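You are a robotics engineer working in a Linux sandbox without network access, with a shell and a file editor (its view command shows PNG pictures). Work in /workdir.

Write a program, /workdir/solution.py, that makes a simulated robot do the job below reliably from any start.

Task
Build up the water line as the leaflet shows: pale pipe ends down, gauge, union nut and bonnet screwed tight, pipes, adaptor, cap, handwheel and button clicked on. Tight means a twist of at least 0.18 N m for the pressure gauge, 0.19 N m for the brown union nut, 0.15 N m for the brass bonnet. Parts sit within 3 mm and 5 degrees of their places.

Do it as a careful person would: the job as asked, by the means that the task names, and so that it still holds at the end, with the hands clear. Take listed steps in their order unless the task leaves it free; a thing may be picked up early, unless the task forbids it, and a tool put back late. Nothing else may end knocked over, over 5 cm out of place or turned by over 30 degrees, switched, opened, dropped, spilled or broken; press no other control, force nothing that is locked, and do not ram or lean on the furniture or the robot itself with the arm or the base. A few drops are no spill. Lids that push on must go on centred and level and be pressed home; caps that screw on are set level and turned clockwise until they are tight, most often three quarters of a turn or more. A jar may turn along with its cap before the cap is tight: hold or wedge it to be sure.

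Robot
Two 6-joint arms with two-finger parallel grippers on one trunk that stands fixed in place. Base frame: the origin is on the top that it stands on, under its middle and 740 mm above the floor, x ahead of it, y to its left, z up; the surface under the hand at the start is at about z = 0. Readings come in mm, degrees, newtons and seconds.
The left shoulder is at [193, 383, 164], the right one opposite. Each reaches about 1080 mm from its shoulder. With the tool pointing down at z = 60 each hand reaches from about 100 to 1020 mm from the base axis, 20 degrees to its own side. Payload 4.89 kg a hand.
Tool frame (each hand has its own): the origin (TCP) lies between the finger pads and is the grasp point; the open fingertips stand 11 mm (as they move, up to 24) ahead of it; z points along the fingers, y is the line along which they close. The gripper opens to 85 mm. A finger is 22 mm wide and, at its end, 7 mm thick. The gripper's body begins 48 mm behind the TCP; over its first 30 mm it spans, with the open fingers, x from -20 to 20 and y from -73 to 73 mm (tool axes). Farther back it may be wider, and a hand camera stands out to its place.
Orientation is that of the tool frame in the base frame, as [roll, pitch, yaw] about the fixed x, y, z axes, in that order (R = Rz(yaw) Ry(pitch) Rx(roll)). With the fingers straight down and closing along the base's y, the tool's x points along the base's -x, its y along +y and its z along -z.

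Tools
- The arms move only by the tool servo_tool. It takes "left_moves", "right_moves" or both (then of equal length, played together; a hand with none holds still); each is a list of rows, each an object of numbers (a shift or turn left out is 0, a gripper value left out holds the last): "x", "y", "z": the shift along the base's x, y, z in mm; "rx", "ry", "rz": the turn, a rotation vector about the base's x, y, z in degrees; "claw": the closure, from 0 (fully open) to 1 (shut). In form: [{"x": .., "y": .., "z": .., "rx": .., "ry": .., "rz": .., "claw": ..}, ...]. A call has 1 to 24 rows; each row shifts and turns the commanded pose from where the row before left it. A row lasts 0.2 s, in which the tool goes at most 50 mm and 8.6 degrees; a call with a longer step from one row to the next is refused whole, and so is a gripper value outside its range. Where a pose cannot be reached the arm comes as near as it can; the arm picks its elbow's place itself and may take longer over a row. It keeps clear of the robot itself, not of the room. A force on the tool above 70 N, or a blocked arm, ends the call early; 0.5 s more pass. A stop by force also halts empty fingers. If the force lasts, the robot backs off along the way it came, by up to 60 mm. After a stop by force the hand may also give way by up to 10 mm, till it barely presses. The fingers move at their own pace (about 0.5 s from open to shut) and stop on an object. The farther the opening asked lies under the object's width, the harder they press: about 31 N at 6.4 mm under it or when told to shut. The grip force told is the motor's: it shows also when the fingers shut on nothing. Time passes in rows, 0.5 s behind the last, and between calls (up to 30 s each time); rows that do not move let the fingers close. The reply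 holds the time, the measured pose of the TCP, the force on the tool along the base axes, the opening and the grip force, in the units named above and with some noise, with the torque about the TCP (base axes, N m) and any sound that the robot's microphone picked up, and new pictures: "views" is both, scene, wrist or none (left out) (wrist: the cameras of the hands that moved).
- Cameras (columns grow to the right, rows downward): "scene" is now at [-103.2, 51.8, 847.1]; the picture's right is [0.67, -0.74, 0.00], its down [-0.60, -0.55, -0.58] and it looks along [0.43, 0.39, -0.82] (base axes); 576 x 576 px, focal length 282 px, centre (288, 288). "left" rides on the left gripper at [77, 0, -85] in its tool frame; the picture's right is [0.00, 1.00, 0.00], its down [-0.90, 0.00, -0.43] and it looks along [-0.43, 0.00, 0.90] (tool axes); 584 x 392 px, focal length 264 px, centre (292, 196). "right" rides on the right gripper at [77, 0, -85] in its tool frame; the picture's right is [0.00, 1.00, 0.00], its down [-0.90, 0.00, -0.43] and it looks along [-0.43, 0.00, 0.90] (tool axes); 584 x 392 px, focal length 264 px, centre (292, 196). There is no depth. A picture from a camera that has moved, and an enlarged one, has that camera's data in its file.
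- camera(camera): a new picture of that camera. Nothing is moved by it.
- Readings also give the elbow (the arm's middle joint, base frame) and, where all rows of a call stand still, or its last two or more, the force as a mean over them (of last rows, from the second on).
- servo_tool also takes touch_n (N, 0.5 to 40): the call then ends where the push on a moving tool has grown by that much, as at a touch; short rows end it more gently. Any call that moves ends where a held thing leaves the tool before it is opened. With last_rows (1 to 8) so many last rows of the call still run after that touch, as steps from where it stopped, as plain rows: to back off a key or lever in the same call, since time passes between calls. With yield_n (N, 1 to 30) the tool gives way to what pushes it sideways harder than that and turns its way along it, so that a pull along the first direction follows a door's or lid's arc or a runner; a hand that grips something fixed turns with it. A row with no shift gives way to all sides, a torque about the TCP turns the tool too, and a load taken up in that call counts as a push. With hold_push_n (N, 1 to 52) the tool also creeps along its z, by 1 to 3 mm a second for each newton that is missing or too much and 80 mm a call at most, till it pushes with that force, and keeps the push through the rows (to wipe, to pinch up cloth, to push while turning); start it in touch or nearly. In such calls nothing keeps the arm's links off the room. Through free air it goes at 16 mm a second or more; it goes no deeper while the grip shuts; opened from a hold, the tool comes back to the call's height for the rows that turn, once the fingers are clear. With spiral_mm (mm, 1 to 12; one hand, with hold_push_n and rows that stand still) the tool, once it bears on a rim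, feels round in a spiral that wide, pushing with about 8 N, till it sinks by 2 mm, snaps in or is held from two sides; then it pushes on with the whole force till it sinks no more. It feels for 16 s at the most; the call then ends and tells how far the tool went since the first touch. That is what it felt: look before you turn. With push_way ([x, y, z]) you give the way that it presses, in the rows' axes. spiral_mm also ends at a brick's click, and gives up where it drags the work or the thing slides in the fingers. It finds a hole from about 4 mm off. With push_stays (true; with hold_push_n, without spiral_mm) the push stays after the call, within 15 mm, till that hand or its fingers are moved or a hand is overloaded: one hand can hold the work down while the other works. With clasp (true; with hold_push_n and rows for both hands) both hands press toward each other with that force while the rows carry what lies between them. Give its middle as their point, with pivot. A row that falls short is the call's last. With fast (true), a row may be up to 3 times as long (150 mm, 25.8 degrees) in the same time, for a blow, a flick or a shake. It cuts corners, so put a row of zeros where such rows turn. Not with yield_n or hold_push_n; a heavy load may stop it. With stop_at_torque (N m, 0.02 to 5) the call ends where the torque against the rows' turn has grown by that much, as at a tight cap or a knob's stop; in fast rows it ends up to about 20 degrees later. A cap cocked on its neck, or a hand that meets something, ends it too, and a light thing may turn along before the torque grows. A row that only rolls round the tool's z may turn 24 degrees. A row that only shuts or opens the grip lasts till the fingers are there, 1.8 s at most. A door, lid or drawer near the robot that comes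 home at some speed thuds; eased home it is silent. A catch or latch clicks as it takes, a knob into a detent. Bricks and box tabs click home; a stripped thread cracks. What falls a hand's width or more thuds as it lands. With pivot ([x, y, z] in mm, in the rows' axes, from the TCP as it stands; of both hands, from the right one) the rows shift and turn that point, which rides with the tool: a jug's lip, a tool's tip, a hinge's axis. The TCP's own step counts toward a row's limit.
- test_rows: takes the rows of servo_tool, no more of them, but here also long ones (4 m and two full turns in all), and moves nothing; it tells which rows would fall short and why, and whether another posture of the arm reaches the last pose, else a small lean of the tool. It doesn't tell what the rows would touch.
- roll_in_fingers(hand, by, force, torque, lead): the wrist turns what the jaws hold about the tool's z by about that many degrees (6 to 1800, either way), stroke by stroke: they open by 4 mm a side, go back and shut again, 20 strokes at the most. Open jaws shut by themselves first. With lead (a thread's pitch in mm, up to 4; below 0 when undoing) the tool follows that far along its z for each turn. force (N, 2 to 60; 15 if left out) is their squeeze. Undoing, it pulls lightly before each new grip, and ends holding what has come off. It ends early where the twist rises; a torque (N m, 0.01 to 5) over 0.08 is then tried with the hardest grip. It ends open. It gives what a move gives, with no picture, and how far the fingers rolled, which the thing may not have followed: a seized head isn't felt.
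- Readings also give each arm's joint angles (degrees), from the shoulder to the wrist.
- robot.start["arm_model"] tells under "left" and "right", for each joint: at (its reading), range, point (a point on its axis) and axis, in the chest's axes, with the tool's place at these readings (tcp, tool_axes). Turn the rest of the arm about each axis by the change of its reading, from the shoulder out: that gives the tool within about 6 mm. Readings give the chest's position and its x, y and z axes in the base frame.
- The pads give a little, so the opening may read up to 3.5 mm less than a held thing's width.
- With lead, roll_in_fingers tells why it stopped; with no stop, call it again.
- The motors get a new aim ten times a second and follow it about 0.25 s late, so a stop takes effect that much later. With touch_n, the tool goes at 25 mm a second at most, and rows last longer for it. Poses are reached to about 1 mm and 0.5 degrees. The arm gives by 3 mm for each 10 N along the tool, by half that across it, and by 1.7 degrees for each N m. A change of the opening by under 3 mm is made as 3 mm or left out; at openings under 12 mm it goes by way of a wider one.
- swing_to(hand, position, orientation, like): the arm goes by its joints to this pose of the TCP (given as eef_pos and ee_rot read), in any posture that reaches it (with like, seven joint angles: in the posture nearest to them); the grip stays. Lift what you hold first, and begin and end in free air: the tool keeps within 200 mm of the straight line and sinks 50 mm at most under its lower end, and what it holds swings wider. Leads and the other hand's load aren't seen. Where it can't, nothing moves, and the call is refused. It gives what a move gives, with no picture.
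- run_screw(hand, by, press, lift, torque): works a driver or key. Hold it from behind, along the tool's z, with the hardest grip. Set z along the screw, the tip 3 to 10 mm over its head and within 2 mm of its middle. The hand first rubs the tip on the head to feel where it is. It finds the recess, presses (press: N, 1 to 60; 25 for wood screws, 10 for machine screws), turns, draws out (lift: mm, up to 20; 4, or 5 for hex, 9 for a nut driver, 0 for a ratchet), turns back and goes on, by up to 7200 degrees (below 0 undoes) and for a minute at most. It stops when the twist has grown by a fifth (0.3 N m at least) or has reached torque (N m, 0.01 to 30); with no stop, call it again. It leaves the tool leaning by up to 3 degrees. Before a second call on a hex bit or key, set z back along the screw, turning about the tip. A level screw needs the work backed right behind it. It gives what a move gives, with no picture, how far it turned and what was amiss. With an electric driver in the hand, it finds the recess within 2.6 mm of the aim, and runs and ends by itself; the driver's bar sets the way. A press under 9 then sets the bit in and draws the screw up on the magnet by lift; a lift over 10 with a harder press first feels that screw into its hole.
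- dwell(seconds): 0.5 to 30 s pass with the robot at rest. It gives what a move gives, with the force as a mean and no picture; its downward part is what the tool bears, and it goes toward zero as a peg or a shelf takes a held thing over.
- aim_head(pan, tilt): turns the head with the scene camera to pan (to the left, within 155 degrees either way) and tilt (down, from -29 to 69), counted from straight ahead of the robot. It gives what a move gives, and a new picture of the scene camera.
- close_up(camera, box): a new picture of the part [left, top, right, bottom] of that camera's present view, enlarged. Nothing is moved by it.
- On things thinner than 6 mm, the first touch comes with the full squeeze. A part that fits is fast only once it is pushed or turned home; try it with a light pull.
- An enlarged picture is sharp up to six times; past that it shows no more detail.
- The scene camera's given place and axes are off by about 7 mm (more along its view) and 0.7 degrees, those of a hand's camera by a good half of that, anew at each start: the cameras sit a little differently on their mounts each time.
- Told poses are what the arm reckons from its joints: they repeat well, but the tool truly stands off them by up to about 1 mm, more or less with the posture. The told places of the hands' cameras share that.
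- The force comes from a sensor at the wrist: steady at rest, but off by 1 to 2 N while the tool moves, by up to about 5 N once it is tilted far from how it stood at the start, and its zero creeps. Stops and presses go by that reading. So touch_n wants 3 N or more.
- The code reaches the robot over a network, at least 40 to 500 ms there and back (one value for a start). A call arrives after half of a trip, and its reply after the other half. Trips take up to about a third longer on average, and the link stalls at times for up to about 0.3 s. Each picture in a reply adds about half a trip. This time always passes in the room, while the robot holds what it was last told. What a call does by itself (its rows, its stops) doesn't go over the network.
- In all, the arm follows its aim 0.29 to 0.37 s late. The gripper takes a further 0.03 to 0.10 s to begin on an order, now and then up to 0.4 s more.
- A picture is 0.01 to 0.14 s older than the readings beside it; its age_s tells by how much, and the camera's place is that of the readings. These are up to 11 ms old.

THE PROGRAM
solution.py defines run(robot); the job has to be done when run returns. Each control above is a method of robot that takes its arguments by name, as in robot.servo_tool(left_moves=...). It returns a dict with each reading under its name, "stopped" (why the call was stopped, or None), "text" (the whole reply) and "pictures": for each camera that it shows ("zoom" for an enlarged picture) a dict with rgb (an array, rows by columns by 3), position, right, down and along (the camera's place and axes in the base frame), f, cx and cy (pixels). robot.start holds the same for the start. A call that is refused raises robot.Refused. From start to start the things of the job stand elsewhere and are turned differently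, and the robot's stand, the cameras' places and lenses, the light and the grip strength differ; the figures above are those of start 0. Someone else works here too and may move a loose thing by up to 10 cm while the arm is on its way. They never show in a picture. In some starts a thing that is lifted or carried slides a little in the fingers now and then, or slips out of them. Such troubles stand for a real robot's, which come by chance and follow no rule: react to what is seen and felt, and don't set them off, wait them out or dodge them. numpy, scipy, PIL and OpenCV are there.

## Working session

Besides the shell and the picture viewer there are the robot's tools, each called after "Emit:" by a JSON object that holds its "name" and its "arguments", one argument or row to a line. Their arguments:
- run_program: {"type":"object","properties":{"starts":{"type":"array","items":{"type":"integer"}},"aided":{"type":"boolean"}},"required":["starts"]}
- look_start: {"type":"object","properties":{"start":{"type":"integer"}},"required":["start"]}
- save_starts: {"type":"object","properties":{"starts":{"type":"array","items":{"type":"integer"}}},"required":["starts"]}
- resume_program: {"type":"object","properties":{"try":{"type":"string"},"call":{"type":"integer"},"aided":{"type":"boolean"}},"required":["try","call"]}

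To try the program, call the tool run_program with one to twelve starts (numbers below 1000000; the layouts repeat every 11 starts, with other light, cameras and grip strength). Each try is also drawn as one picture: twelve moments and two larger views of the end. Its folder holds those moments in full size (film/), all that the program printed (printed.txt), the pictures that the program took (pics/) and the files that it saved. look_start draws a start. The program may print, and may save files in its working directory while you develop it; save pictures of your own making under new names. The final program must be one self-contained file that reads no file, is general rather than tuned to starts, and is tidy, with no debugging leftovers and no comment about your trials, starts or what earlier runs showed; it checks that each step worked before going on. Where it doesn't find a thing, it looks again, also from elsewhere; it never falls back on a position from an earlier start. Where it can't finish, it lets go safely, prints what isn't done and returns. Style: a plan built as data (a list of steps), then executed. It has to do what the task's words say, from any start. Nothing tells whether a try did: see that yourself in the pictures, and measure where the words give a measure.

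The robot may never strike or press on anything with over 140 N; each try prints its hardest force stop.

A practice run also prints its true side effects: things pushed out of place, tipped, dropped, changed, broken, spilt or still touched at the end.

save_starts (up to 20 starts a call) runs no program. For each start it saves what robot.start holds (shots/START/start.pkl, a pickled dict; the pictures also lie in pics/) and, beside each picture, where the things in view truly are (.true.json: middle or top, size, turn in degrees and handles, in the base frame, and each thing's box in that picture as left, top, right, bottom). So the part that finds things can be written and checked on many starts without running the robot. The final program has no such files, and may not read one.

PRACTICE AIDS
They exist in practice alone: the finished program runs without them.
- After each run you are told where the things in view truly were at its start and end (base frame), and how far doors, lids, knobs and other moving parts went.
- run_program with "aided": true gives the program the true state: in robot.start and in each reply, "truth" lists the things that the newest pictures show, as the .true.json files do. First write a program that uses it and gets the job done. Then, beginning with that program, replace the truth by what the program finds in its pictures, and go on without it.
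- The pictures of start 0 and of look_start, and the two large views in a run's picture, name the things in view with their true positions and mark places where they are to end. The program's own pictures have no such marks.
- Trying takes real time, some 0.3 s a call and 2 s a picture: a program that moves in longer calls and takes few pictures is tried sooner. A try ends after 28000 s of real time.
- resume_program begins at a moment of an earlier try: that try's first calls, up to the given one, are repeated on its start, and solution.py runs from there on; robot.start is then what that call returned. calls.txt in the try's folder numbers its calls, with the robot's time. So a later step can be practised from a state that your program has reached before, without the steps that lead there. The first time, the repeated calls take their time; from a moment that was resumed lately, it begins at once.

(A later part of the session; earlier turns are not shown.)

```bash
cd /workdir; cat src/62_chart.py src/65_grip.py src/70_hand.py
```

```text
# ---------------------------------------------------------------- charting the bench

def climb(rate, row, step):
    """The best site near a row of x, y, z and heading, with its rating."""
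    for share in (1, 0.6, 0.3):
        rows = row + lattice([-1, 0, 1], [-1, 0, 1], [0], [-1, 0, 1] if step[3] else [0]) * step * share
        ratings = rate(sites(rows))
        row = rows[ratings.argmax()]
    return float(ratings.max()), row


def likely_rests(rate, shape, spots, count):
    """For each way that a shape can rest, its best few poses near the spots, best first: (rating, pose)."""
    found = []
    for rest in shape.rests if len(spots) else ():
        resting, turn = shape.resting(rest), 30 * (0 < rest < 180)
        headings = np.arange(0, 360, turn or 360)
        rows = np.c_[np.repeat(spots, len(headings), 0), np.tile(headings, len(spots))]
        frames = sites(rows) @ resting
        ratings = np.concatenate([rate(shape, some, 3) for some in np.array_split(frames, len(rows) // 500 + 1)])
        for _ in range(count):
            best = ratings.argmax()
            ratings[norm(frames[:, :3, 3] - frames[best, :3, 3]) < 0.7 * shape.reach] = -1
            rating, row = climb(lambda frames: rate(shape, frames @ resting, 1.5), rows[best],
                                np.array([2.5, 2.5, 0, 0.3 * turn]))
            found.append((rating, sites([row])[0] @ resting))
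    return sorted(found, key=lambda candidate: -candidate[0])


def find_manifold(view):
    """The manifold's likeliest pose in a view, by the colours of its board, its run and its valve: (rating, pose)."""
    sides, lengthwise = np.array([-1, 1]), np.linspace(-125, 125, 9)
    marks = [("wood", lattice(30 * sides, lengthwise, [BOARD[2]])),
             ("brown", lattice([-4, 4], [-22, 0, 22, 72, 95, 118], [48])),
             ("brass", lattice([-6, 0, 6], [-112, -95, -78], [48])),
             ("bench", np.r_[lattice(56 * sides, lengthwise, [0]), lattice([-25, 25], 156 * sides, [0])])]

    def rate(frames):
        return np.prod([0.05 + view.pick(view.fits, MATERIALS.index(name), view.project(apply_all(frames, points))).mean(1)
                        for name, points in marks], 0)

    rows = lattice(np.arange(150, 650, 12), view.eye[1] + np.arange(-480, 480, 12), [0], np.arange(0, 360, 12))
    likely = rows[np.argsort(-rate(sites(rows)))[:8]]
    rating, row = max((climb(rate, row, np.array([6, 6, 0, 5])) for row in likely), key=lambda end: end[0])
    return rating, sites([row])[0]


def opened(mask, radius):
    return cv2.morphologyEx(mask, cv2.MORPH_OPEN, disc_kernel(radius))


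def overlap(part, frame, other, other_frame):
    """Whether one of two parts has its middle over the other."""
    axes = [apply(pose, [[0, 0, 0], [0.01, 0, shape.height]])[:, :2] for shape, pose in ((part.shape, frame), (other.shape, other_frame))]
    return segment_distance(axes[0].mean(0), *axes[1]) < other.shape.radius \
        or segment_distance(axes[1].mean(0), *axes[0]) < part.shape.radius


class Chart:
    """Reads from views of the bench where the parts rest and how tall all else is."""

    LEVELS = (3, 7, 12, 18, 25, 33, 42, 52, 64, 78, 94, 112, 134, 160, 190, 230, Bench.TALLEST)

    def __init__(self, bench, views):
        self.bench, self.views = bench, views
        bare = [cv2.erode(np.uint8(view.fits[0] == 255), np.ones((3, 3))) for view in views]
        self.solid = [np.all([view.project_plane(mask, bench.level + level) == 0 for view, mask in zip(views, bare)], 0)
                      for level in self.LEVELS]
        self.taken = self.solid[0] & ~bench.built()
        low = np.uint8((self.solid[1] | self.solid[2]) & ~bench.built())
        small = opened(low - opened(low, 36), 2)
        self.loose = cv2.morphologyEx(small, cv2.MORPH_CLOSE, disc_kernel(20)) > 0

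    def others(self, known):
        """The heights of what rises from the cells that no view shows bare, the known cells left out."""
        footprint = cv2.dilate(opened(np.uint8(self.taken & ~known), 2), disc_kernel(4)) * ~known
        heights, rising = np.zeros(Bench.SIZE, np.int16), footprint
        for solid, above in zip(self.solid, self.LEVELS[1:]):
            rising = cv2.dilate(rising, disc_kernel(4)) * footprint * solid
            heights[rising > 0] = above
        return np.minimum(heights, self.ceiling(footprint))

    def ceiling(self, footprint):
        """What no view can tell: things beside the bases are low, and the long ones at the far side are easels."""
        ahead = self.bench.cells[..., 0]
        easels = cv2.morphologyEx(footprint, cv2.MORPH_OPEN, np.ones((1, 151))) * (np.abs(ahead - 585) < 130) > 0
        depth = ahead - np.maximum.accumulate(np.where(easels, -np.inf, ahead), 0)
        ceiling = np.where(easels, 12 + EASEL_SLOPE * depth, Bench.TALLEST)
        return np.where(ahead < self.bench.bases[0][0], Bench.TALLEST / 2, ceiling).astype(np.int16)

    def rate(self, shape, frames, tolerance):
        """A shape's likeness in the views that show it best, lessened where the bench round it isn't bare."""
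        ratings = np.sort([view.likeness(shape, frames, tolerance) for view in self.views], 0)
        points, materials = shape.look(frames, 1e6 * UP, lambda points: points[:, :2])[:2]
        crowding = np.mean(self.taken[self.bench.index(points)], 1, where=materials == 0)
        return np.array([0.25, 0.35, 0.4]) @ ratings[-3:] * (1 - 0.6 * crowding)

    def spots(self, shape):
        """Places on the small things of the bench where some view shows much of a shape's colours."""
        layers = [view.project_plane(view.fits[shape.main].max(0), self.bench.level + 12) for view in self.views]
        hints = np.sort(layers, 0)[-2] * (self.solid[1] | self.solid[2])
        likely = self.loose & (cv2.GaussianBlur(hints, (0, 0), 0.4 * shape.reach / Bench.CELL) > 40)
        stride = int(np.clip(shape.reach / 8 + 0.5, 2, 4))
        return self.bench.ground(self.bench.cells[::stride, ::stride][likely[::stride, ::stride]])

    def find(self, parts, doubts):
        """Gives each part the place that suits it best, and no two the same; doubts are (part, pose) found wrong."""
        offers = [(rating * 0.6 ** sum(part is doubted and overlap(part, frame, part, other) for doubted, other in doubts),
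                   part, frame) for part in parts 
                  for rating, frame in likely_rests(self.rate, part.shape, self.spots(part.shape), 5)]
        places = {}
        for rating, part, frame in sorted(offers, key=lambda offer: -offer[0]):
            if rating > 0.2 and part not in places and not any(overlap(part, frame, *other) for other in places.items()):
                places[part] = frame
        return places
# ---------------------------------------------------------------- grips

PLAY = 12           # how much wider than a part the jaws open
STANDOFF = 75       # from how far the hand looks at a part before it goes in to grip
STEEPEST = 66       # the greatest slant of the tool


@dataclass(frozen=True, eq=False)
class Grip:
    frame: np.ndarray      # the tool's pose in the part's frame
    width: float
    cost: float = 0.0


def fitting_grip(part):
    """The grip from straight above, in which a part is fitted."""
    width = part.bands[0][2]
    return Grip(along(part.tips + fingertips(width)) @ FINGERS_DOWN, width)


@cache
def slanted_grips(part):
    """The sound ways to hold a part across its axis, at any slant to it; long contact near its middle is best."""
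    grips, skin = [], part.shape.skin(3)
    for rank, (low, high, width) in enumerate(part.bands):
        tip = fingertips(width)
        line = lattice([0], [0], np.arange(low, high + 0.1, 0.5))
        stations = np.r_[low - 6, np.linspace(low, high, min(7, int((high - low) / 4) + 2)), high + 3, high + 6]
        for angle, station, depth in lattice(np.arange(-180, 180, 7.5), stations, [2, 5, 9, 14]):
            frame = along(station) @ FINGERS_DOWN @ pitch(angle) @ along(depth - tip)
            contact, body = apply(invert(frame), line), apply(invert(frame), skin)
            held = line[(np.abs(contact[:, 0]) < 9.5) & (contact[:, 2] < tip - 2) & (contact[:, 2] > tip - 30), 2]
            in_the_way = (np.abs(body[:, 1]) > width / 2 + 0.6) & (np.abs(body[:, 0]) < 12.5) & (body[:, 2] < tip + 1)
            if len(held) < min(10, len(line) - 2) or in_the_way.any() or body[:, 2].min() < -42:
                continue
            overhang = abs(np.clip(part.shape.weight, held[0], held[-1]) - part.shape.weight)
            grips.append(Grip(frame, width, 1.5 * max(0, 18 - np.ptp(held)) + overhang + 30 / depth + 8 * rank))
    return sorted(grips, key=lambda grip: grip.cost)


def end_grips(part):
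    """The ways to hold a short part that lies by its two ends."""
    length = part.shape.height
    return [Grip(along(length / 2) @ pitch(90) @ spin(side) @ along(depth - fingertips(length)), length, 50 - depth)
            for side in (90, -90) for depth in (4, 8) if length < 60]


def above_bench(tool, grip, gap=3):
    """Whether the hand, in this pose and grip, keeps off a bare top at height zero."""
    return slant(tool) < STEEPEST and lowest_of_hand(tool, grip.width) > gap


@cache
def standing(part, rest):
    """How a part that rests at this lean is stood up with one grip, or None.

    Gives the least lean at which it can be let go and falls upright, and a grip in the frame of Shape.resting.
    """
    shape = part.shape
    resting = shape.resting(rest)
    grips = [Grip(spin(turn) @ grip.frame, grip.width, grip.cost) for grip in slanted_grips(part) for turn in (0, 180)]
    grips = [grip for grip in grips if above_bench(resting @ grip.frame, grip)]
    for release in range(0, int(np.argmax(shape.settles > 0)) - 10, 15):
        released = shape.resting(release)
        sound = [grip for grip in grips if above_bench(released @ grip.frame, grip)]
        if sound:
            return release, min(sound, key=lambda grip: grip.cost + 0.3 * slant(resting @ grip.frame))
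    return None


# ---------------------------------------------------------------- the hand

def stitch(upper, lower):
    """One picture of two, with their exposures evened out along the seam."""
    gain = np.median((upper[-1] + 1.0) / (lower[0] + 1.0)) ** 0.5
    return np.vstack([upper / gain, lower * gain]).astype(np.float32)


class Hand:
    """Moves one hand and takes its pictures."""

    def __init__(self, robot, side):
        self.robot, self.side = robot, side
        self.arm = Arm(side, robot.start)
        self.reading = robot.start
        self.aim = self.pose        # the commanded pose, which the hand stands off while it presses
        self.mount = np.eye(4)      # how the camera truly sits, from where it is told to
        self.snaps = 0              # in how many moves a snap was heard
        self.tone = None            # the bench's hue in this camera
        self.first = self._view(robot.start["pictures"][side])

    def read(self, name):
        return np.array(self.reading[f"{self.side}_{name}"], float)

    @property
    def pose(self):
        turn = Rotation.from_euler("xyz", self.read("ee_rot"), degrees=True)
        return pose(self.read("eef_pos"), turn.as_rotvec(degrees=True))

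    @property
    def joints(self):
        return np.delete(self.read("joint angles"), 2)

    @property
    def opening(self):
        return float(self.read("width"))

    def twist(self, centre):
        """The torque on the hand about the upright line through a point, in N m."""
        return float(self.read("moment")[2] + np.cross(self.pose[:3, 3] - centre, self.read("ft_force"))[2] / 1000)

    def servo(self, rows, **options):
        """Sends rows (shift and turn) and tells whether the call was stopped early."""
        moves = [row if isinstance(row, dict) else dict(zip(("x", "y", "z", "rx", "ry", "rz"), map(float, row)))
                 for row in rows]
        self.reading = self._call("servo_tool", **{f"{self.side}_moves": moves}, **options)
        self.snaps += any(line.startswith("heard") and "snap" in line for line in self.reading["text"].splitlines())
        stopped, short = self.reading["stopped"] or "", "out of reach" in self.reading["text"]
        if stopped or short or "hold_push_n" in options:
            self.aim = self.pose
        else:
            for row in rows:
                if not isinstance(row, dict):
                    self.aim = pose(self.aim[:3, 3] + row[:3], row[3:]) @ pose(-self.aim[:3, 3]) @ self.aim
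        if short or (stopped and "asked" not in stopped and "spiral_mm" not in options):
            raise Trouble(stopped or "the arm fell short of its way")
        return bool(stopped)

    def follow(self, frames, step=45.0, rest=0, **options):
        """Goes through these poses, at most 'step' a row, and rests for some rows; tells whether it was stopped."""
        rows, last = [], self.aim
        for frame in frames:
            change = difference(last, frame)
            count = int(max(norm(change[:3]) / step, norm(change[3:]) / 8.4)) + 1
            rows += [change / count] * count
            last = frame
        rows += [np.zeros(6)] * rest
        return any(self.servo(rows[first:first + 24], **options) for first in range(0, len(rows), 24))

    def travel(self, way, step=45.0):
        """Follows a planned way, with as few rows as keep to it."""
        frames, kept, last = self.arm.tool(way), [], self.aim
        for frame, following in zip(frames, frames[1:]):
            change = difference(last, following)
            if norm(change[:3]) > step or norm(change[3:]) > 8.3:
                kept.append(frame)
                last = frame
        self.follow(kept + [frames[-1]], step, rest=2)
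        miss = difference(self.pose, frames[-1])
        self.aim = self.pose
        if norm(miss[:3]) > 6 or norm(miss[3:]) > 3:
            raise Trouble("the arm fell short of its way")

    def settle(self, frame, step=45.0):
        """Goes to a pose in free air; the next move starts from where the hand truly came to rest."""
        self.follow([frame], step, rest=1)
        self.aim = self.pose
        if norm(difference(self.aim, frame)[:3]) > 4:
            raise Trouble("the arm fell short of its pose")

    def grip(self, opening):
        self.servo([{"claw": float(np.clip(1 - opening / 85, 0, 1))}])

    def holds(self, width):
        """Whether the fingers press on something about so wide."""
        return self.read("grasp_force") > 2 and 0.55 * width < self.opening < width + 5

    def press(self, depth, force):
        """Goes straight down, slowly, till it presses with a force; tells whether it came to that."""
        return self.follow([along(-depth) @ self.aim], 1.0, rest=1, touch_n=force)

    def lens(self, tool):
        """The camera with the tool in this pose."""
        first = self.first
        return Lens(tool @ invert(first.tool) @ first.told @ self.mount, first.focal, first.centre, first.size,
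                    tool, self.opening)

    def facing(self, eye, target, heading):
        """The tool's pose that turns the camera from a place toward a target, with the fingers to this heading."""
        ahead = unit(np.subtract(target, eye))
        right = unit(np.cross(spin(heading)[:3, 0], ahead))
        camera = pose(eye)
        camera[:3, :3] = np.column_stack([right, np.cross(ahead, right), ahead])
        return camera @ invert(self.lens(np.eye(4)).frame)

    def panorama(self):
        """The whole view at twice the sharpness, from four enlarged quarters."""
        width, height = self.first.size // 2
        tiles = [[self._zoom([x, y, x + width, y + height]) for x in (0, width)] for y in (0, height)]
        rows = [stitch(*(tile["rgb"].swapaxes(0, 1) for tile in row)).swapaxes(0, 1) for row in tiles]
        return self._view({**tiles[0][0], "rgb": np.uint8(np.minimum(stitch(*rows) + 0.5, 255))})

    def look(self, target=None, radius=None):
        """A picture: the whole view, or enlarged to hold a ball about a target."""
        if target is None:
            return self._view(self._call("camera", camera=self.side)["pictures"][self.side])
        whole = self.lens(self.pose)
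        ray = unit(target - whole.eye) @ whole.frame[:3, 2]
        half = np.clip(radius * whole.scale(target) / ray / whole.size[1], 1 / 12, 1 / 2) * whole.size
        centre = np.clip(whole.project(target), half, whole.size - half)
        return self._view(self._zoom(np.r_[centre - half, centre + half]))

    def _call(self, control, **arguments):
        try:
            return getattr(self.robot, control)(**arguments)
        except self.robot.Refused as refusal:
            raise Trouble(str(refusal)) from refusal

    def _zoom(self, box):
        return self._call("close_up", camera=self.side, box=np.rint(box).astype(int).tolist())["pictures"]["zoom"]

    def _view(self, picture):
        return View(picture, self.mount, self.pose, self.opening)
```

```bash
cd /workdir; cat src/75_scout.py src/80_carry.py
```

```text
# ---------------------------------------------------------------- looking and measuring

class Scout:
    """Finds things and measures them with the camera of the working hand, and moves the hands through free air."""

    NARROW = 14      # the opening at which the fingers hide least
    HIGH = 450       # the camera's height over the bench in a survey

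    def __init__(self, robot):
        self.hand, self.other = Hand(robot, "left"), Hand(robot, "right")
        self.bench = Bench([self.hand.arm.shoulder, self.other.arm.shoulder])
        self.doubts = []

    def change_hands(self):
        self.hand, self.other = self.other, self.hand
        self.bench.idle = self.other.arm.body([self.other.joints], self.other.opening)[0]

    @contextmanager
    def other_hand(self):
        """Makes the idle hand the working one for a while."""
        self.change_hands()
        try:
            yield self.hand
        finally:
            self.change_hands()

    def planner(self, without=()):
        return Planner(self.hand.arm, self.bench, without)

    def go(self, frame, load=None, opening=None):
        """Brings the hand to a pose by a clear way; the fingers go to an opening at the end where that is safer."""
        hand = self.hand
        if opening is not None and opening < hand.opening:
            hand.grip(opening)
        goal = hand.arm.joints([frame])[0]
        way = self.planner().way(hand.joints, goal, hand.opening, load) if np.isfinite(goal[0]) else None
        if way is None:
            raise Trouble("there is no clear way for the arm")
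        hand.travel(way, 45 if load is None else 30)
        if opening is not None and opening > hand.opening + 1:
            hand.grip(opening)

    def back_off(self):
        """Draws the empty hand back along its fingers till it is clear of everything."""
        hand = self.hand
        tools = hand.pose @ np.array([along(-back) for back in range(0, 100, 15)])
        joints = hand.arm.joints(tools)
        clear = self.planner().clear(joints, hand.opening, 6, under=30) | ~np.isfinite(np.roll(joints[:, 0], -1))
        if not clear[0]:
            hand.grip(hand.opening + 6)
            hand.follow([tools[clear.argmax() or -1]], 12, rest=1)

    def park(self):
        """Takes the hand high up and out to its own side."""
        base = self.hand.arm.shoulder
        tools = sites([[base[0] + 240, base[1] + out * np.sign(base[1]), Bench.TALLEST + 90, 0] for out in (340, 150)])
        tools = tools @ FINGERS_DOWN
        self.go(tools[np.isfinite(self.planner().rate(tools[:, None], self.hand.opening)).argmax()])

    def visit(self, target, slope, distance, headings):
        """Turns the camera on a target, at a slope from straight down, along the first heading that is free."""
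        hand, planner = self.hand, self.planner()
        eyes = np.array([apply(pose(target) @ spin(heading) @ pitch(-slope), distance * UP) for heading in headings])
        tools = np.array([hand.facing(eye, target, heading) for eye, heading in zip(eyes, headings)])
        costs = planner.rate(tools[:, None], hand.opening) + 4 * np.arange(len(tools))
        costs[~planner.in_sight(eyes, hand.arm.joints(tools), target, 35) | (costs > 100)] = np.inf
        if np.isfinite(costs.min()):
            self.go(tools[costs.argmin()])
        return np.isfinite(costs.min())

    def panorama(self):
        """A painted view of the bench; the first of each camera tells it the bench's hue."""
        hand, view = self.hand, self.hand.panorama()
        if hand.tone is None:
            hand.tone = view.find_tone(lattice(np.arange(160, 490, 8), np.arange(-720, 720, 8), [0]))
        view.paint(hand.tone)
        return view

    def begin(self):
        """Finds the manifold, takes the arm that stands before it as the working one, and charts the bench."""
        for hand in (self.hand, self.other):
            hand.settle(along(max(0, Bench.TALLEST + 70 - hand.pose[2, 3])) @ hand.pose)
            hand.grip(self.NARROW)
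        for _ in range(2):
            self.change_hands()
            self.park()
        for ahead in (280, 280, 400, 400):
            below = self.hand.arm.shoulder * [1, 1, 0] + [ahead, 0, 0]
            self.go(self.hand.facing(below + (self.HIGH + 30) * UP, below, 0))
            view = self.panorama()
            rating, guess = find_manifold(view)
            if rating > 0.25 and guess[1, 3] * below[1] > 0:
                break
            self.park()
            self.change_hands()
        else:
            raise Trouble("the manifold is not to be seen")
        guess = locate(Rims, [view], guess, [10, 10, 5, 0, 0, 3], [16, 16, 6, 0, 0, 5], tolerance=1.3)[0]
        self.bench.manifold = along(-guess[2, 3]) @ guess
        views = [view] + self.survey(10, self.bench.manifold[:3, 3])
        self.calibrate(views, 14)
        self.bench.others = Chart(self.bench, views).others(self.bench.built())
        self.calibrate(views + self.view_ports(), 4)
        self.chart(views)

    def survey(self, count, middle, focus=None):
        """Views from high up that show each place round a middle, and most of all a focus, from several sides."""
        hand = self.hand
        hand.grip(self.NARROW)
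        marks = lattice(np.arange(40, 641, 60), middle[1] + np.arange(-480, 481, 60), [10])
        weights = np.ones(len(marks)) if focus is None else 1 + 8 * np.exp(-(norm(marks - focus) / 90) ** 2)
        eyes = lattice(np.arange(140, 641, 100), middle[1] + np.arange(-500, 501, 100), [self.HIGH])
        tools = np.array([hand.facing(eye, (eye + lean_in * (middle - eye)) * [1, 1, 0], heading)
                          for eye in eyes for lean_in in (0, 0.4) for heading in range(0, 360, 45)])
        tools = tools[self.planner().rate(tools[:, None], hand.opening) < 15]
        joints, lenses = hand.arm.joints(tools), [hand.lens(tool) for tool in tools]
        sights = np.array([lens.eye - marks for lens in lenses])
        lines = marks + np.linspace(0.1, 0.9, 7)[:, None, None] * sights[:, None]
        hidden = hand.arm.covers(joints, lines.reshape(len(tools), -1, 3)).reshape(lines.shape[:3]).any(1)
        worth = np.array([lens.sees(marks) for lens in lenses]) * ~hidden * (self.HIGH / norm(sights)) ** 3
        chosen = []
        for _ in range(count):
            chosen.append((worth @ weights).argmax())
            alike = np.minimum(1, norm(unit(sights) - unit(sights[chosen[-1]])) / 0.6)
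            worth = worth * (1 - np.minimum(1, 1.5 * worth[chosen[-1]] ** 0.25) * (1 - 0.7 * alike))
        views = []
        while chosen:
            nearest = min(chosen, key=lambda index: np.abs(joints[index] - hand.joints) @ Planner.EFFORT)
            chosen.remove(nearest)
            self.go(tools[nearest])
            views.append(self.panorama())
        return views

    def view_ports(self):
        """Close views of the ports' rims from several sides."""
        views = []
        for heading, slope, distance in ((0, 10, 260), (90, 40, 200), (150, 10, 230), (-90, 40, 200),
                                         (-150, 20, 200), (0, 5, 170)):
            if self.visit(apply(self.bench.manifold, Port.middle), slope, distance, heading + np.array([0, 15, -15, 30, -30])):
                views += [self.hand.look(apply(self.bench.port(port), port.middle), 34) for port in PORTS]
        return views

    def calibrate(self, views, error):
        """Works out how the camera sits and where the manifold stands, from views of its rims that may be so far off."""
        hand, bench = self.hand, self.bench
        mount, manifold, values = hand.mount, bench.manifold, np.zeros(10)

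        def adopt(values):
            hand.mount, bench.manifold = mount @ pose(values[:3], values[3:6]), manifold @ pose(values[6:9], values[9] * UP)
            bench.level = bench.manifold[2, 3]
            for view in views:
                view.frame = view.told @ hand.mount

        def residuals(values):
            adopt(values)
            misfits = [view.misfit(apply(bench.manifold, points), *match) for view, points, match in seen]
            return np.concatenate(misfits + [values[:3] / 5, 2 * values[3:6], [bench.level]])

        for reach, distance in ((error, 1.5), (4, 1.5), (0, 1), (0, 0.6), (0, 0.6)):
            seen = []
            for view in views:
                edges, found = visible_edges(Rims, bench.manifold, view), bench.manifold
                if len(edges[0]) > 50:
                    if reach:
                        found = locate(Rims, [view], found, [20, 20, 0, 0, 0, 0], [reach, reach, 0, 0, 0, 0],
                                       view.frame, tolerance=0.8)[0]
                    seen.append((view, edges[0], view.match(*placed(found, edges), distance)))
            fit = least_squares(residuals, values, loss="soft_l1", f_scale=distance / 3)
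            values = fit.x
            adopt(values)
        if np.median(np.abs(fit.fun)) > 0.4:
            raise Trouble("the manifold's ports can't be made out")

    def chart(self, views):
        """Reads anew where the loose parts rest and how tall all else is."""
        bench = self.bench
        chart = Chart(bench, views)
        bench.places = {part: bench.places[part] for part in bench.fitted}
        bench.places |= chart.find([part for part in PARTS if part not in bench.fitted], self.doubts)
        bench.others = chart.others(bench.built() | bench.covered(6))

    def chart_approach(self):
        """Adds to the chart how tall things are between the manifold and the arm that stands aside from it."""
        bench = self.bench
        views = self.survey(6, bench.manifold[:3, 3] * [1, 0.5, 1] + self.hand.arm.shoulder * [0, 0.5, 0])
        bench.others = np.minimum(bench.others, Chart(bench, views).others(bench.built()))

    def measure(self, part):
        """Measures a part from close by, near where the chart has it, and corrects the chart."""
        bench, shape, charted = self.bench, part.shape, self.bench.places[part]
        middle = apply(charted, shape.middle)
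        view = self.hand.look(middle, shape.reach + 16)
        if middle[2] > bench.level + 52:
            frame, support = locate(shape, [view], charted, [1, 1, 2, 2, 2, 0], [3, 3, 0, 0, 0, 0], others=bench.solids(part))
        else:
            view.paint(self.hand.tone)
            spots = middle[:2] + steps([12, 12], 3)
            likely = likely_rests(view.likeness, shape, np.c_[spots, np.full(len(spots), bench.ground([middle[:2]])[0, 2])], 1)
            fits = []
            for rating, guess in likely:
                if rating >= 0.6 * likely[0][0]:
                    lies = 0 < round(lean(guess)) < 180
                    frame, support = locate(shape, [view], guess, [5, 5, 0, 0, 0, 8 * lies], [3, 3, 0, 0, 0, 5 * lies])
                    fits.append((support + rating + 0.06 * (abs(lean(frame) - lean(charted)) < 10), rating, frame, support))
            _, rating, frame, support = max(fits, key=lambda fit: fit[0])
            support *= rating > 0.2
        if support < 0.5:
            self.doubts.append((part, charted))
            raise Trouble(f"the {part.name} is not where it was")
        bench.places[part] = spun_like(frame, charted) if abs(frame[2, 2]) > 0.9 else frame

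    def in_hand(self, part, held):
        """How a part truly sits in the fingers, in which it may have slid or swung, unless they hide it."""
        hand, shape, tool = self.hand, part.shape, self.hand.pose
        view = hand.look(apply(tool @ held, shape.middle), shape.reach + 12)
        if len(visible_edges(shape, tool @ held, view)[0]) < 35:
            return held
        squashed = tool @ np.diag([1, hand.opening / part.bands[0][2] if part.soft else 1, 1, 1])
        centred, sideways = pose((0, -apply(held, shape.middle)[1], 0)) @ held, abs(tool[2, 0])
        frame, support = locate(shape, [view], squashed @ centred, [0.5 + 2.5 * sideways, 0.4, 3, 0.3, 0.7, 0.3],
                                [6 + 8 * sideways, 1, 14, 0, 25, 0], tool)
        if support < 0.45:
            raise Trouble(f"the {part.name} can't be made out in the fingers")
        frame = invert(squashed) @ frame
        return pose(frame[:3, 3], Rotation.from_matrix(frame[:3, :3]).as_rotvec(degrees=True))

    def receiver(self, guide, held):
        """Where the top of a port or of a fitted part truly stands, seen past a held (shape, pose)."""
        bench = self.bench
        model, frame = (guide, bench.port(guide)) if guide in PORTS else (guide.shape, bench.places[guide])
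        view = self.hand.look(apply(frame, guide.shape.height * UP), 28)
        found, support = locate(model, [view], frame, [1, 1, 0, 0, 0, 0], [3, 3, 0, 0, 0, 0], others=[held] + bench.solids(guide))
        return (found if support > 0.5 else frame)[:2, 3]

    def on_line(self, part, guess, doubt, headings=(90, -90, 120, -120, 60, -60, 0, 30, -30, 150, -150)):
        """A part's pose on the line, from two sides, and the share of its edges found; doubt is in mm and degrees."""
        middle, views = apply(guess, part.shape.middle), []
        for slope, headings in ((30, (0, 30, -30, 60, -60, 150, -150)), (60, headings)):
            if self.visit(middle, slope, 190, headings):
                views.append(self.hand.look(middle, part.shape.reach + 6 + doubt))
        if not views:
            raise Trouble(f"the {part.name} can't be looked at")
        return locate(part.shape, views, guess, [1, 1, 4, 2, 2, 0], [2, 2, doubt, doubt, doubt, 0], others=self.bench.solids(part))
# ---------------------------------------------------------------- taking and carrying

class Porter:
    """Takes parts off the bench, carries them and stands them up."""

    CRAMPED = 50      # the cost of a take that leaves hardly any room

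    def __init__(self, scout):
        self.scout, self.bench = scout, scout.bench
        self.part = self.grip = self.held = None      # what is in the fingers, and its pose in the tool frame

    @property
    def hand(self):
        return self.scout.hand

    @property
    def frame(self):
        """The pose of the held part."""
        return self.hand.pose @ self.held

    def takes(self, part, grips, turns=None):
        """The clear ways to take a part where it rests, cheapest first: (cost, grip, turn about the part's axis)."""
        frame, planner = self.bench.places[part], self.scout.planner([part])
        turns = np.arange(0, 360, 15 if abs(frame[2, 2]) > 0.9 else 180) if turns is None else turns
        turned = frame @ np.array([spin(turn) for turn in turns])
        backs = np.array([along(-back) for back in (0, 15, 40, STANDOFF)])
        found = []
        for width in {grip.width for grip in grips}:
            options = [(grip, turn, tool) for grip in grips if grip.width == width
                       for turn, tool in zip(turns, turned @ grip.frame) if slant(tool) < STEEPEST]
            if options:
                tools = np.array([tool for _, _, tool in options])[:, None]
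                stops = np.concatenate([along(12) @ tools, tools @ backs], 1)
                costs = planner.rate(stops, width + PLAY, self.hand.joints)
                found += [(cost + grip.cost, grip, turn) for cost, (grip, turn, _) in zip(costs, options)]
        return sorted((take for take in found if np.isfinite(take[0])), key=lambda take: take[0])

    def any_takes(self, part):
        """The same for grips at any slant; where room is scarce, finer turns and the part's ends are tried too."""
        takes = self.takes(part, slanted_grips(part))
        if takes and takes[0][0] < self.CRAMPED:
            return takes
        return self.takes(part, slanted_grips(part) + end_grips(part), np.arange(0, 360, 5))

    def effort(self, part):
        """The cost of the easiest way to take a part."""
        takes = self.takes(part, [fitting_grip(part)]) if lean(self.bench.places[part]) < 20 else []
        takes = takes or self.any_takes(part)
        return takes[0][0] if takes else np.inf

    def take(self, part, grip, turn):
        """Looks at the part from close by and grips it; doesn't if that look shows that the grip won't do."""
        hand, places = self.hand, self.bench.places
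        planned = places[part] @ spin(turn) @ grip.frame
        self.scout.go(planned @ along(-STANDOFF), opening=grip.width + PLAY)
        self.scout.measure(part)
        tool = places[part] @ spin(turn) @ grip.frame
        if norm(difference(planned, tool)[3:]) > 15 or not self.takes(part, [grip], [turn]):
            return False
        hand.settle(tool @ along(10 - STANDOFF))
        if hand.follow([tool], 5, rest=1, touch_n=7):
            raise Trouble(f"the fingers met something at the {part.name}")
        hand.grip(grip.width - part.squeeze)
        if not hand.holds(grip.width):
            raise Trouble(f"the fingers missed the {part.name}")
        self.part, self.grip, self.held = part, grip, invert(hand.pose) @ places.pop(part) @ spin(turn)
        return True

    def lift(self):
        """Lifts what is held straight up, as far as is clear."""
        hand, rises = self.hand, np.arange(10, 61, 10)
        tools = np.array([along(rise) @ hand.aim for rise in rises])
        clear = self.scout.planner().clear(hand.arm.joints(tools), hand.opening, 2)
        hand.follow([tools[0]], 4)
        hand.settle(tools[max(0, np.cumprod(clear).sum() - 1)], 12)

    def carry(self, targets, rises):
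        """Brings the part over the best of these poses of it; the hand must be clear at each rise over that pose."""
        def rate(targets):
            stops = np.array([along(rise) for rise in rises]) @ (targets @ invert(self.held))[:, None]
            costs = self.scout.planner().rate(stops, self.grip.width + PLAY, self.hand.joints)
            if not np.isfinite(costs.min()):
                raise Trouble(f"there is no room for the hand with the {self.part.name}")
            return targets[costs.argmin()]

        self.lift()
        for _ in range(3):
            target, expected = rate(targets), self.held
            self.scout.go(along(rises[-1]) @ target @ invert(self.held), apply(self.held, self.part.shape.skin(6)))
            self.held = self.scout.in_hand(self.part, self.held)
            change = difference(expected, self.held)
            if norm(change[:3]) < 4 and norm(change[3:]) < 3:
                return target
        raise Trouble(f"the {self.part.name} doesn't stay put in the fingers")

    def let_go(self):
        """Opens the fingers and draws them back."""
        self.bench.places[self.part] = self.frame
        self.hand.grip(self.grip.width + PLAY)
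        self.part = None
        self.hand.follow([self.hand.aim @ along(-50)], 12, rest=1)

    def set_down(self, target):
        """Lowers the held part to a pose on the bench, till it touches, and lets go."""
        hand, part = self.hand, self.part
        hand.settle(along(25) @ target @ invert(self.held), 15)
        hand.follow([along(4) @ target @ invert(self.held)], 4, touch_n=4) or hand.press(10, 3)
        if self.frame[2, 3] > target[2, 3] + 5:
            raise Trouble(f"the {part.name} met something over its spot")
        self.let_go()
        heading = np.degrees(np.arctan2(target[1, 2], target[0, 2]))
        site = sites([[*apply(target, part.shape.middle)[:2], self.bench.level, heading]])[0]
        self.bench.places[part] = site @ part.shape.resting(part.shape.settles[round(lean(target))])

    def put_away(self):
        """Lays what is held on a free spot, however it sits in the fingers."""
        hand, part = self.hand, self.part
        self.lift()
        load, start = apply(self.held, part.shape.skin(6)), hand.pose
        lowest = min(lowest_of_hand(start, self.grip.width + PLAY), apply(start, load)[:, 2].min())
        shifts = [[*spot, self.bench.level - lowest, heading]
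                  for spot in self.free_spots(part, start[:2, 3]) for heading in range(0, 360, 30)]
        tools = sites(np.reshape(shifts, (-1, 4))) @ pose(-start[:3, 3] * [1, 1, 0]) @ start
        stops = np.stack([along(4) @ tools, tools @ along(-50), along(50) @ tools], 1)
        costs = self.scout.planner().rate(stops, self.grip.width + PLAY, hand.joints)
        if not np.isfinite(costs).any():
            raise Trouble(f"there is no spot for the {part.name}")
        self.scout.go(stops[costs.argmin(), -1], load)
        hand.follow([along(-10) @ tools[costs.argmin()]], 3, touch_n=3)
        self.let_go()

    def free_spots(self, part, near):
        """Some places for a part near another, with room to take it from above even when the line is finished."""
        planner, grip = Planner(self.hand.arm, self.bench, [part], finished=True), fitting_grip(part)
        spots = self.bench.cells[::5, ::5].reshape(-1, 2)
        offset = spots - self.hand.arm.shoulder[:2]
        spots = spots[(norm(offset) > 260) & (norm(offset) < 600) & (offset[:, 0] > 60)]
        room = sum(planner.top(spots, radius) < self.bench.level + 3 for radius in (40, 50, 60, 72))
        cost = np.where(room > 0, norm(spots - near) - 50 * room, np.inf)
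        chosen = []
        while len(chosen) < 6 and np.isfinite(cost.min()):
            spot = spots[cost.argmin()]
            tools = sites([[*spot, self.bench.level, heading] for heading in range(0, 360, 30)]) @ grip.frame
            easy = np.sum(planner.rate(tools[:, None], grip.width + PLAY) < 15) > 2
            chosen += [spot] * int(easy)
            cost[norm(spots - spot) < (70 if easy else 25)] = np.inf
        return chosen

    def plan_standing(self, part):
        """A grip, and poses on free spots to which it brings the part: upright, or else a step on the way there."""
        shape, now = part.shape, part.shape.settles[round(lean(self.bench.places[part]))]
        takes, spots = self.any_takes(part), self.free_spots(part, self.bench.places[part][:2, 3])
        stands = sites(np.reshape([[*spot, self.bench.level, heading] for spot in spots for heading in range(0, 360, 30)], (-1, 4)))
        planner = self.scout.planner([part])

        def rate(tools, grip):
            stops = np.stack([tools, tools @ along(-35), tools @ along(-STANDOFF), along(30) @ tools], 1)
            return planner.rate(stops, grip.width + PLAY)

        options = [(standing(part, now)[0], None)] if standing(part, now) else []
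        options += [(rest, standing(part, rest)[1]) for rest in shape.rests if 0 < rest <= now and standing(part, rest)]
        for leaning, later in options + [(now, None)]:
            resting, plans = shape.resting(leaning), []
            onward = rate(stands @ resting @ later.frame, later) if later else 0
            fitting = ((cost, grip, turn, resting @ spin(side)) for cost, grip, turn in takes
                       for side in ((0, 180) if leaning else (0,))
                       if above_bench(resting @ spin(side) @ grip.frame, grip, 0))
            for cost, grip, turn, stood in islice(fitting, 25):
                costs = rate(stands @ stood @ grip.frame, grip) + onward
                if np.isfinite(costs).any():
                    plans.append((cost + costs.min(), grip, turn, stands[costs < costs.min() + 30] @ stood))
            if plans:
                return min(plans, key=lambda plan: plan[0])[1:]
        raise Trouble(f"the {part.name} can't be gripped where it lies")

    def stand(self, part):
        """Stands a part up on a free spot, or brings it a step nearer to that."""
        grip, turn, targets = self.plan_standing(part)
        if self.take(part, grip, turn):
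            self.set_down(self.carry(targets, (1, 40)))

    def fetch(self, part):
        """Takes a part in its fitting grip; where it can't be, it is first stood up on a free spot."""
        for _ in range(8):
            takes = self.takes(part, [fitting_grip(part)]) if lean(self.bench.places[part]) < 20 else []
            if takes and self.take(part, *takes[0][1:]):
                return
            if not takes:
                self.stand(part)
        raise Trouble(f"the {part.name} can't be stood up")
```

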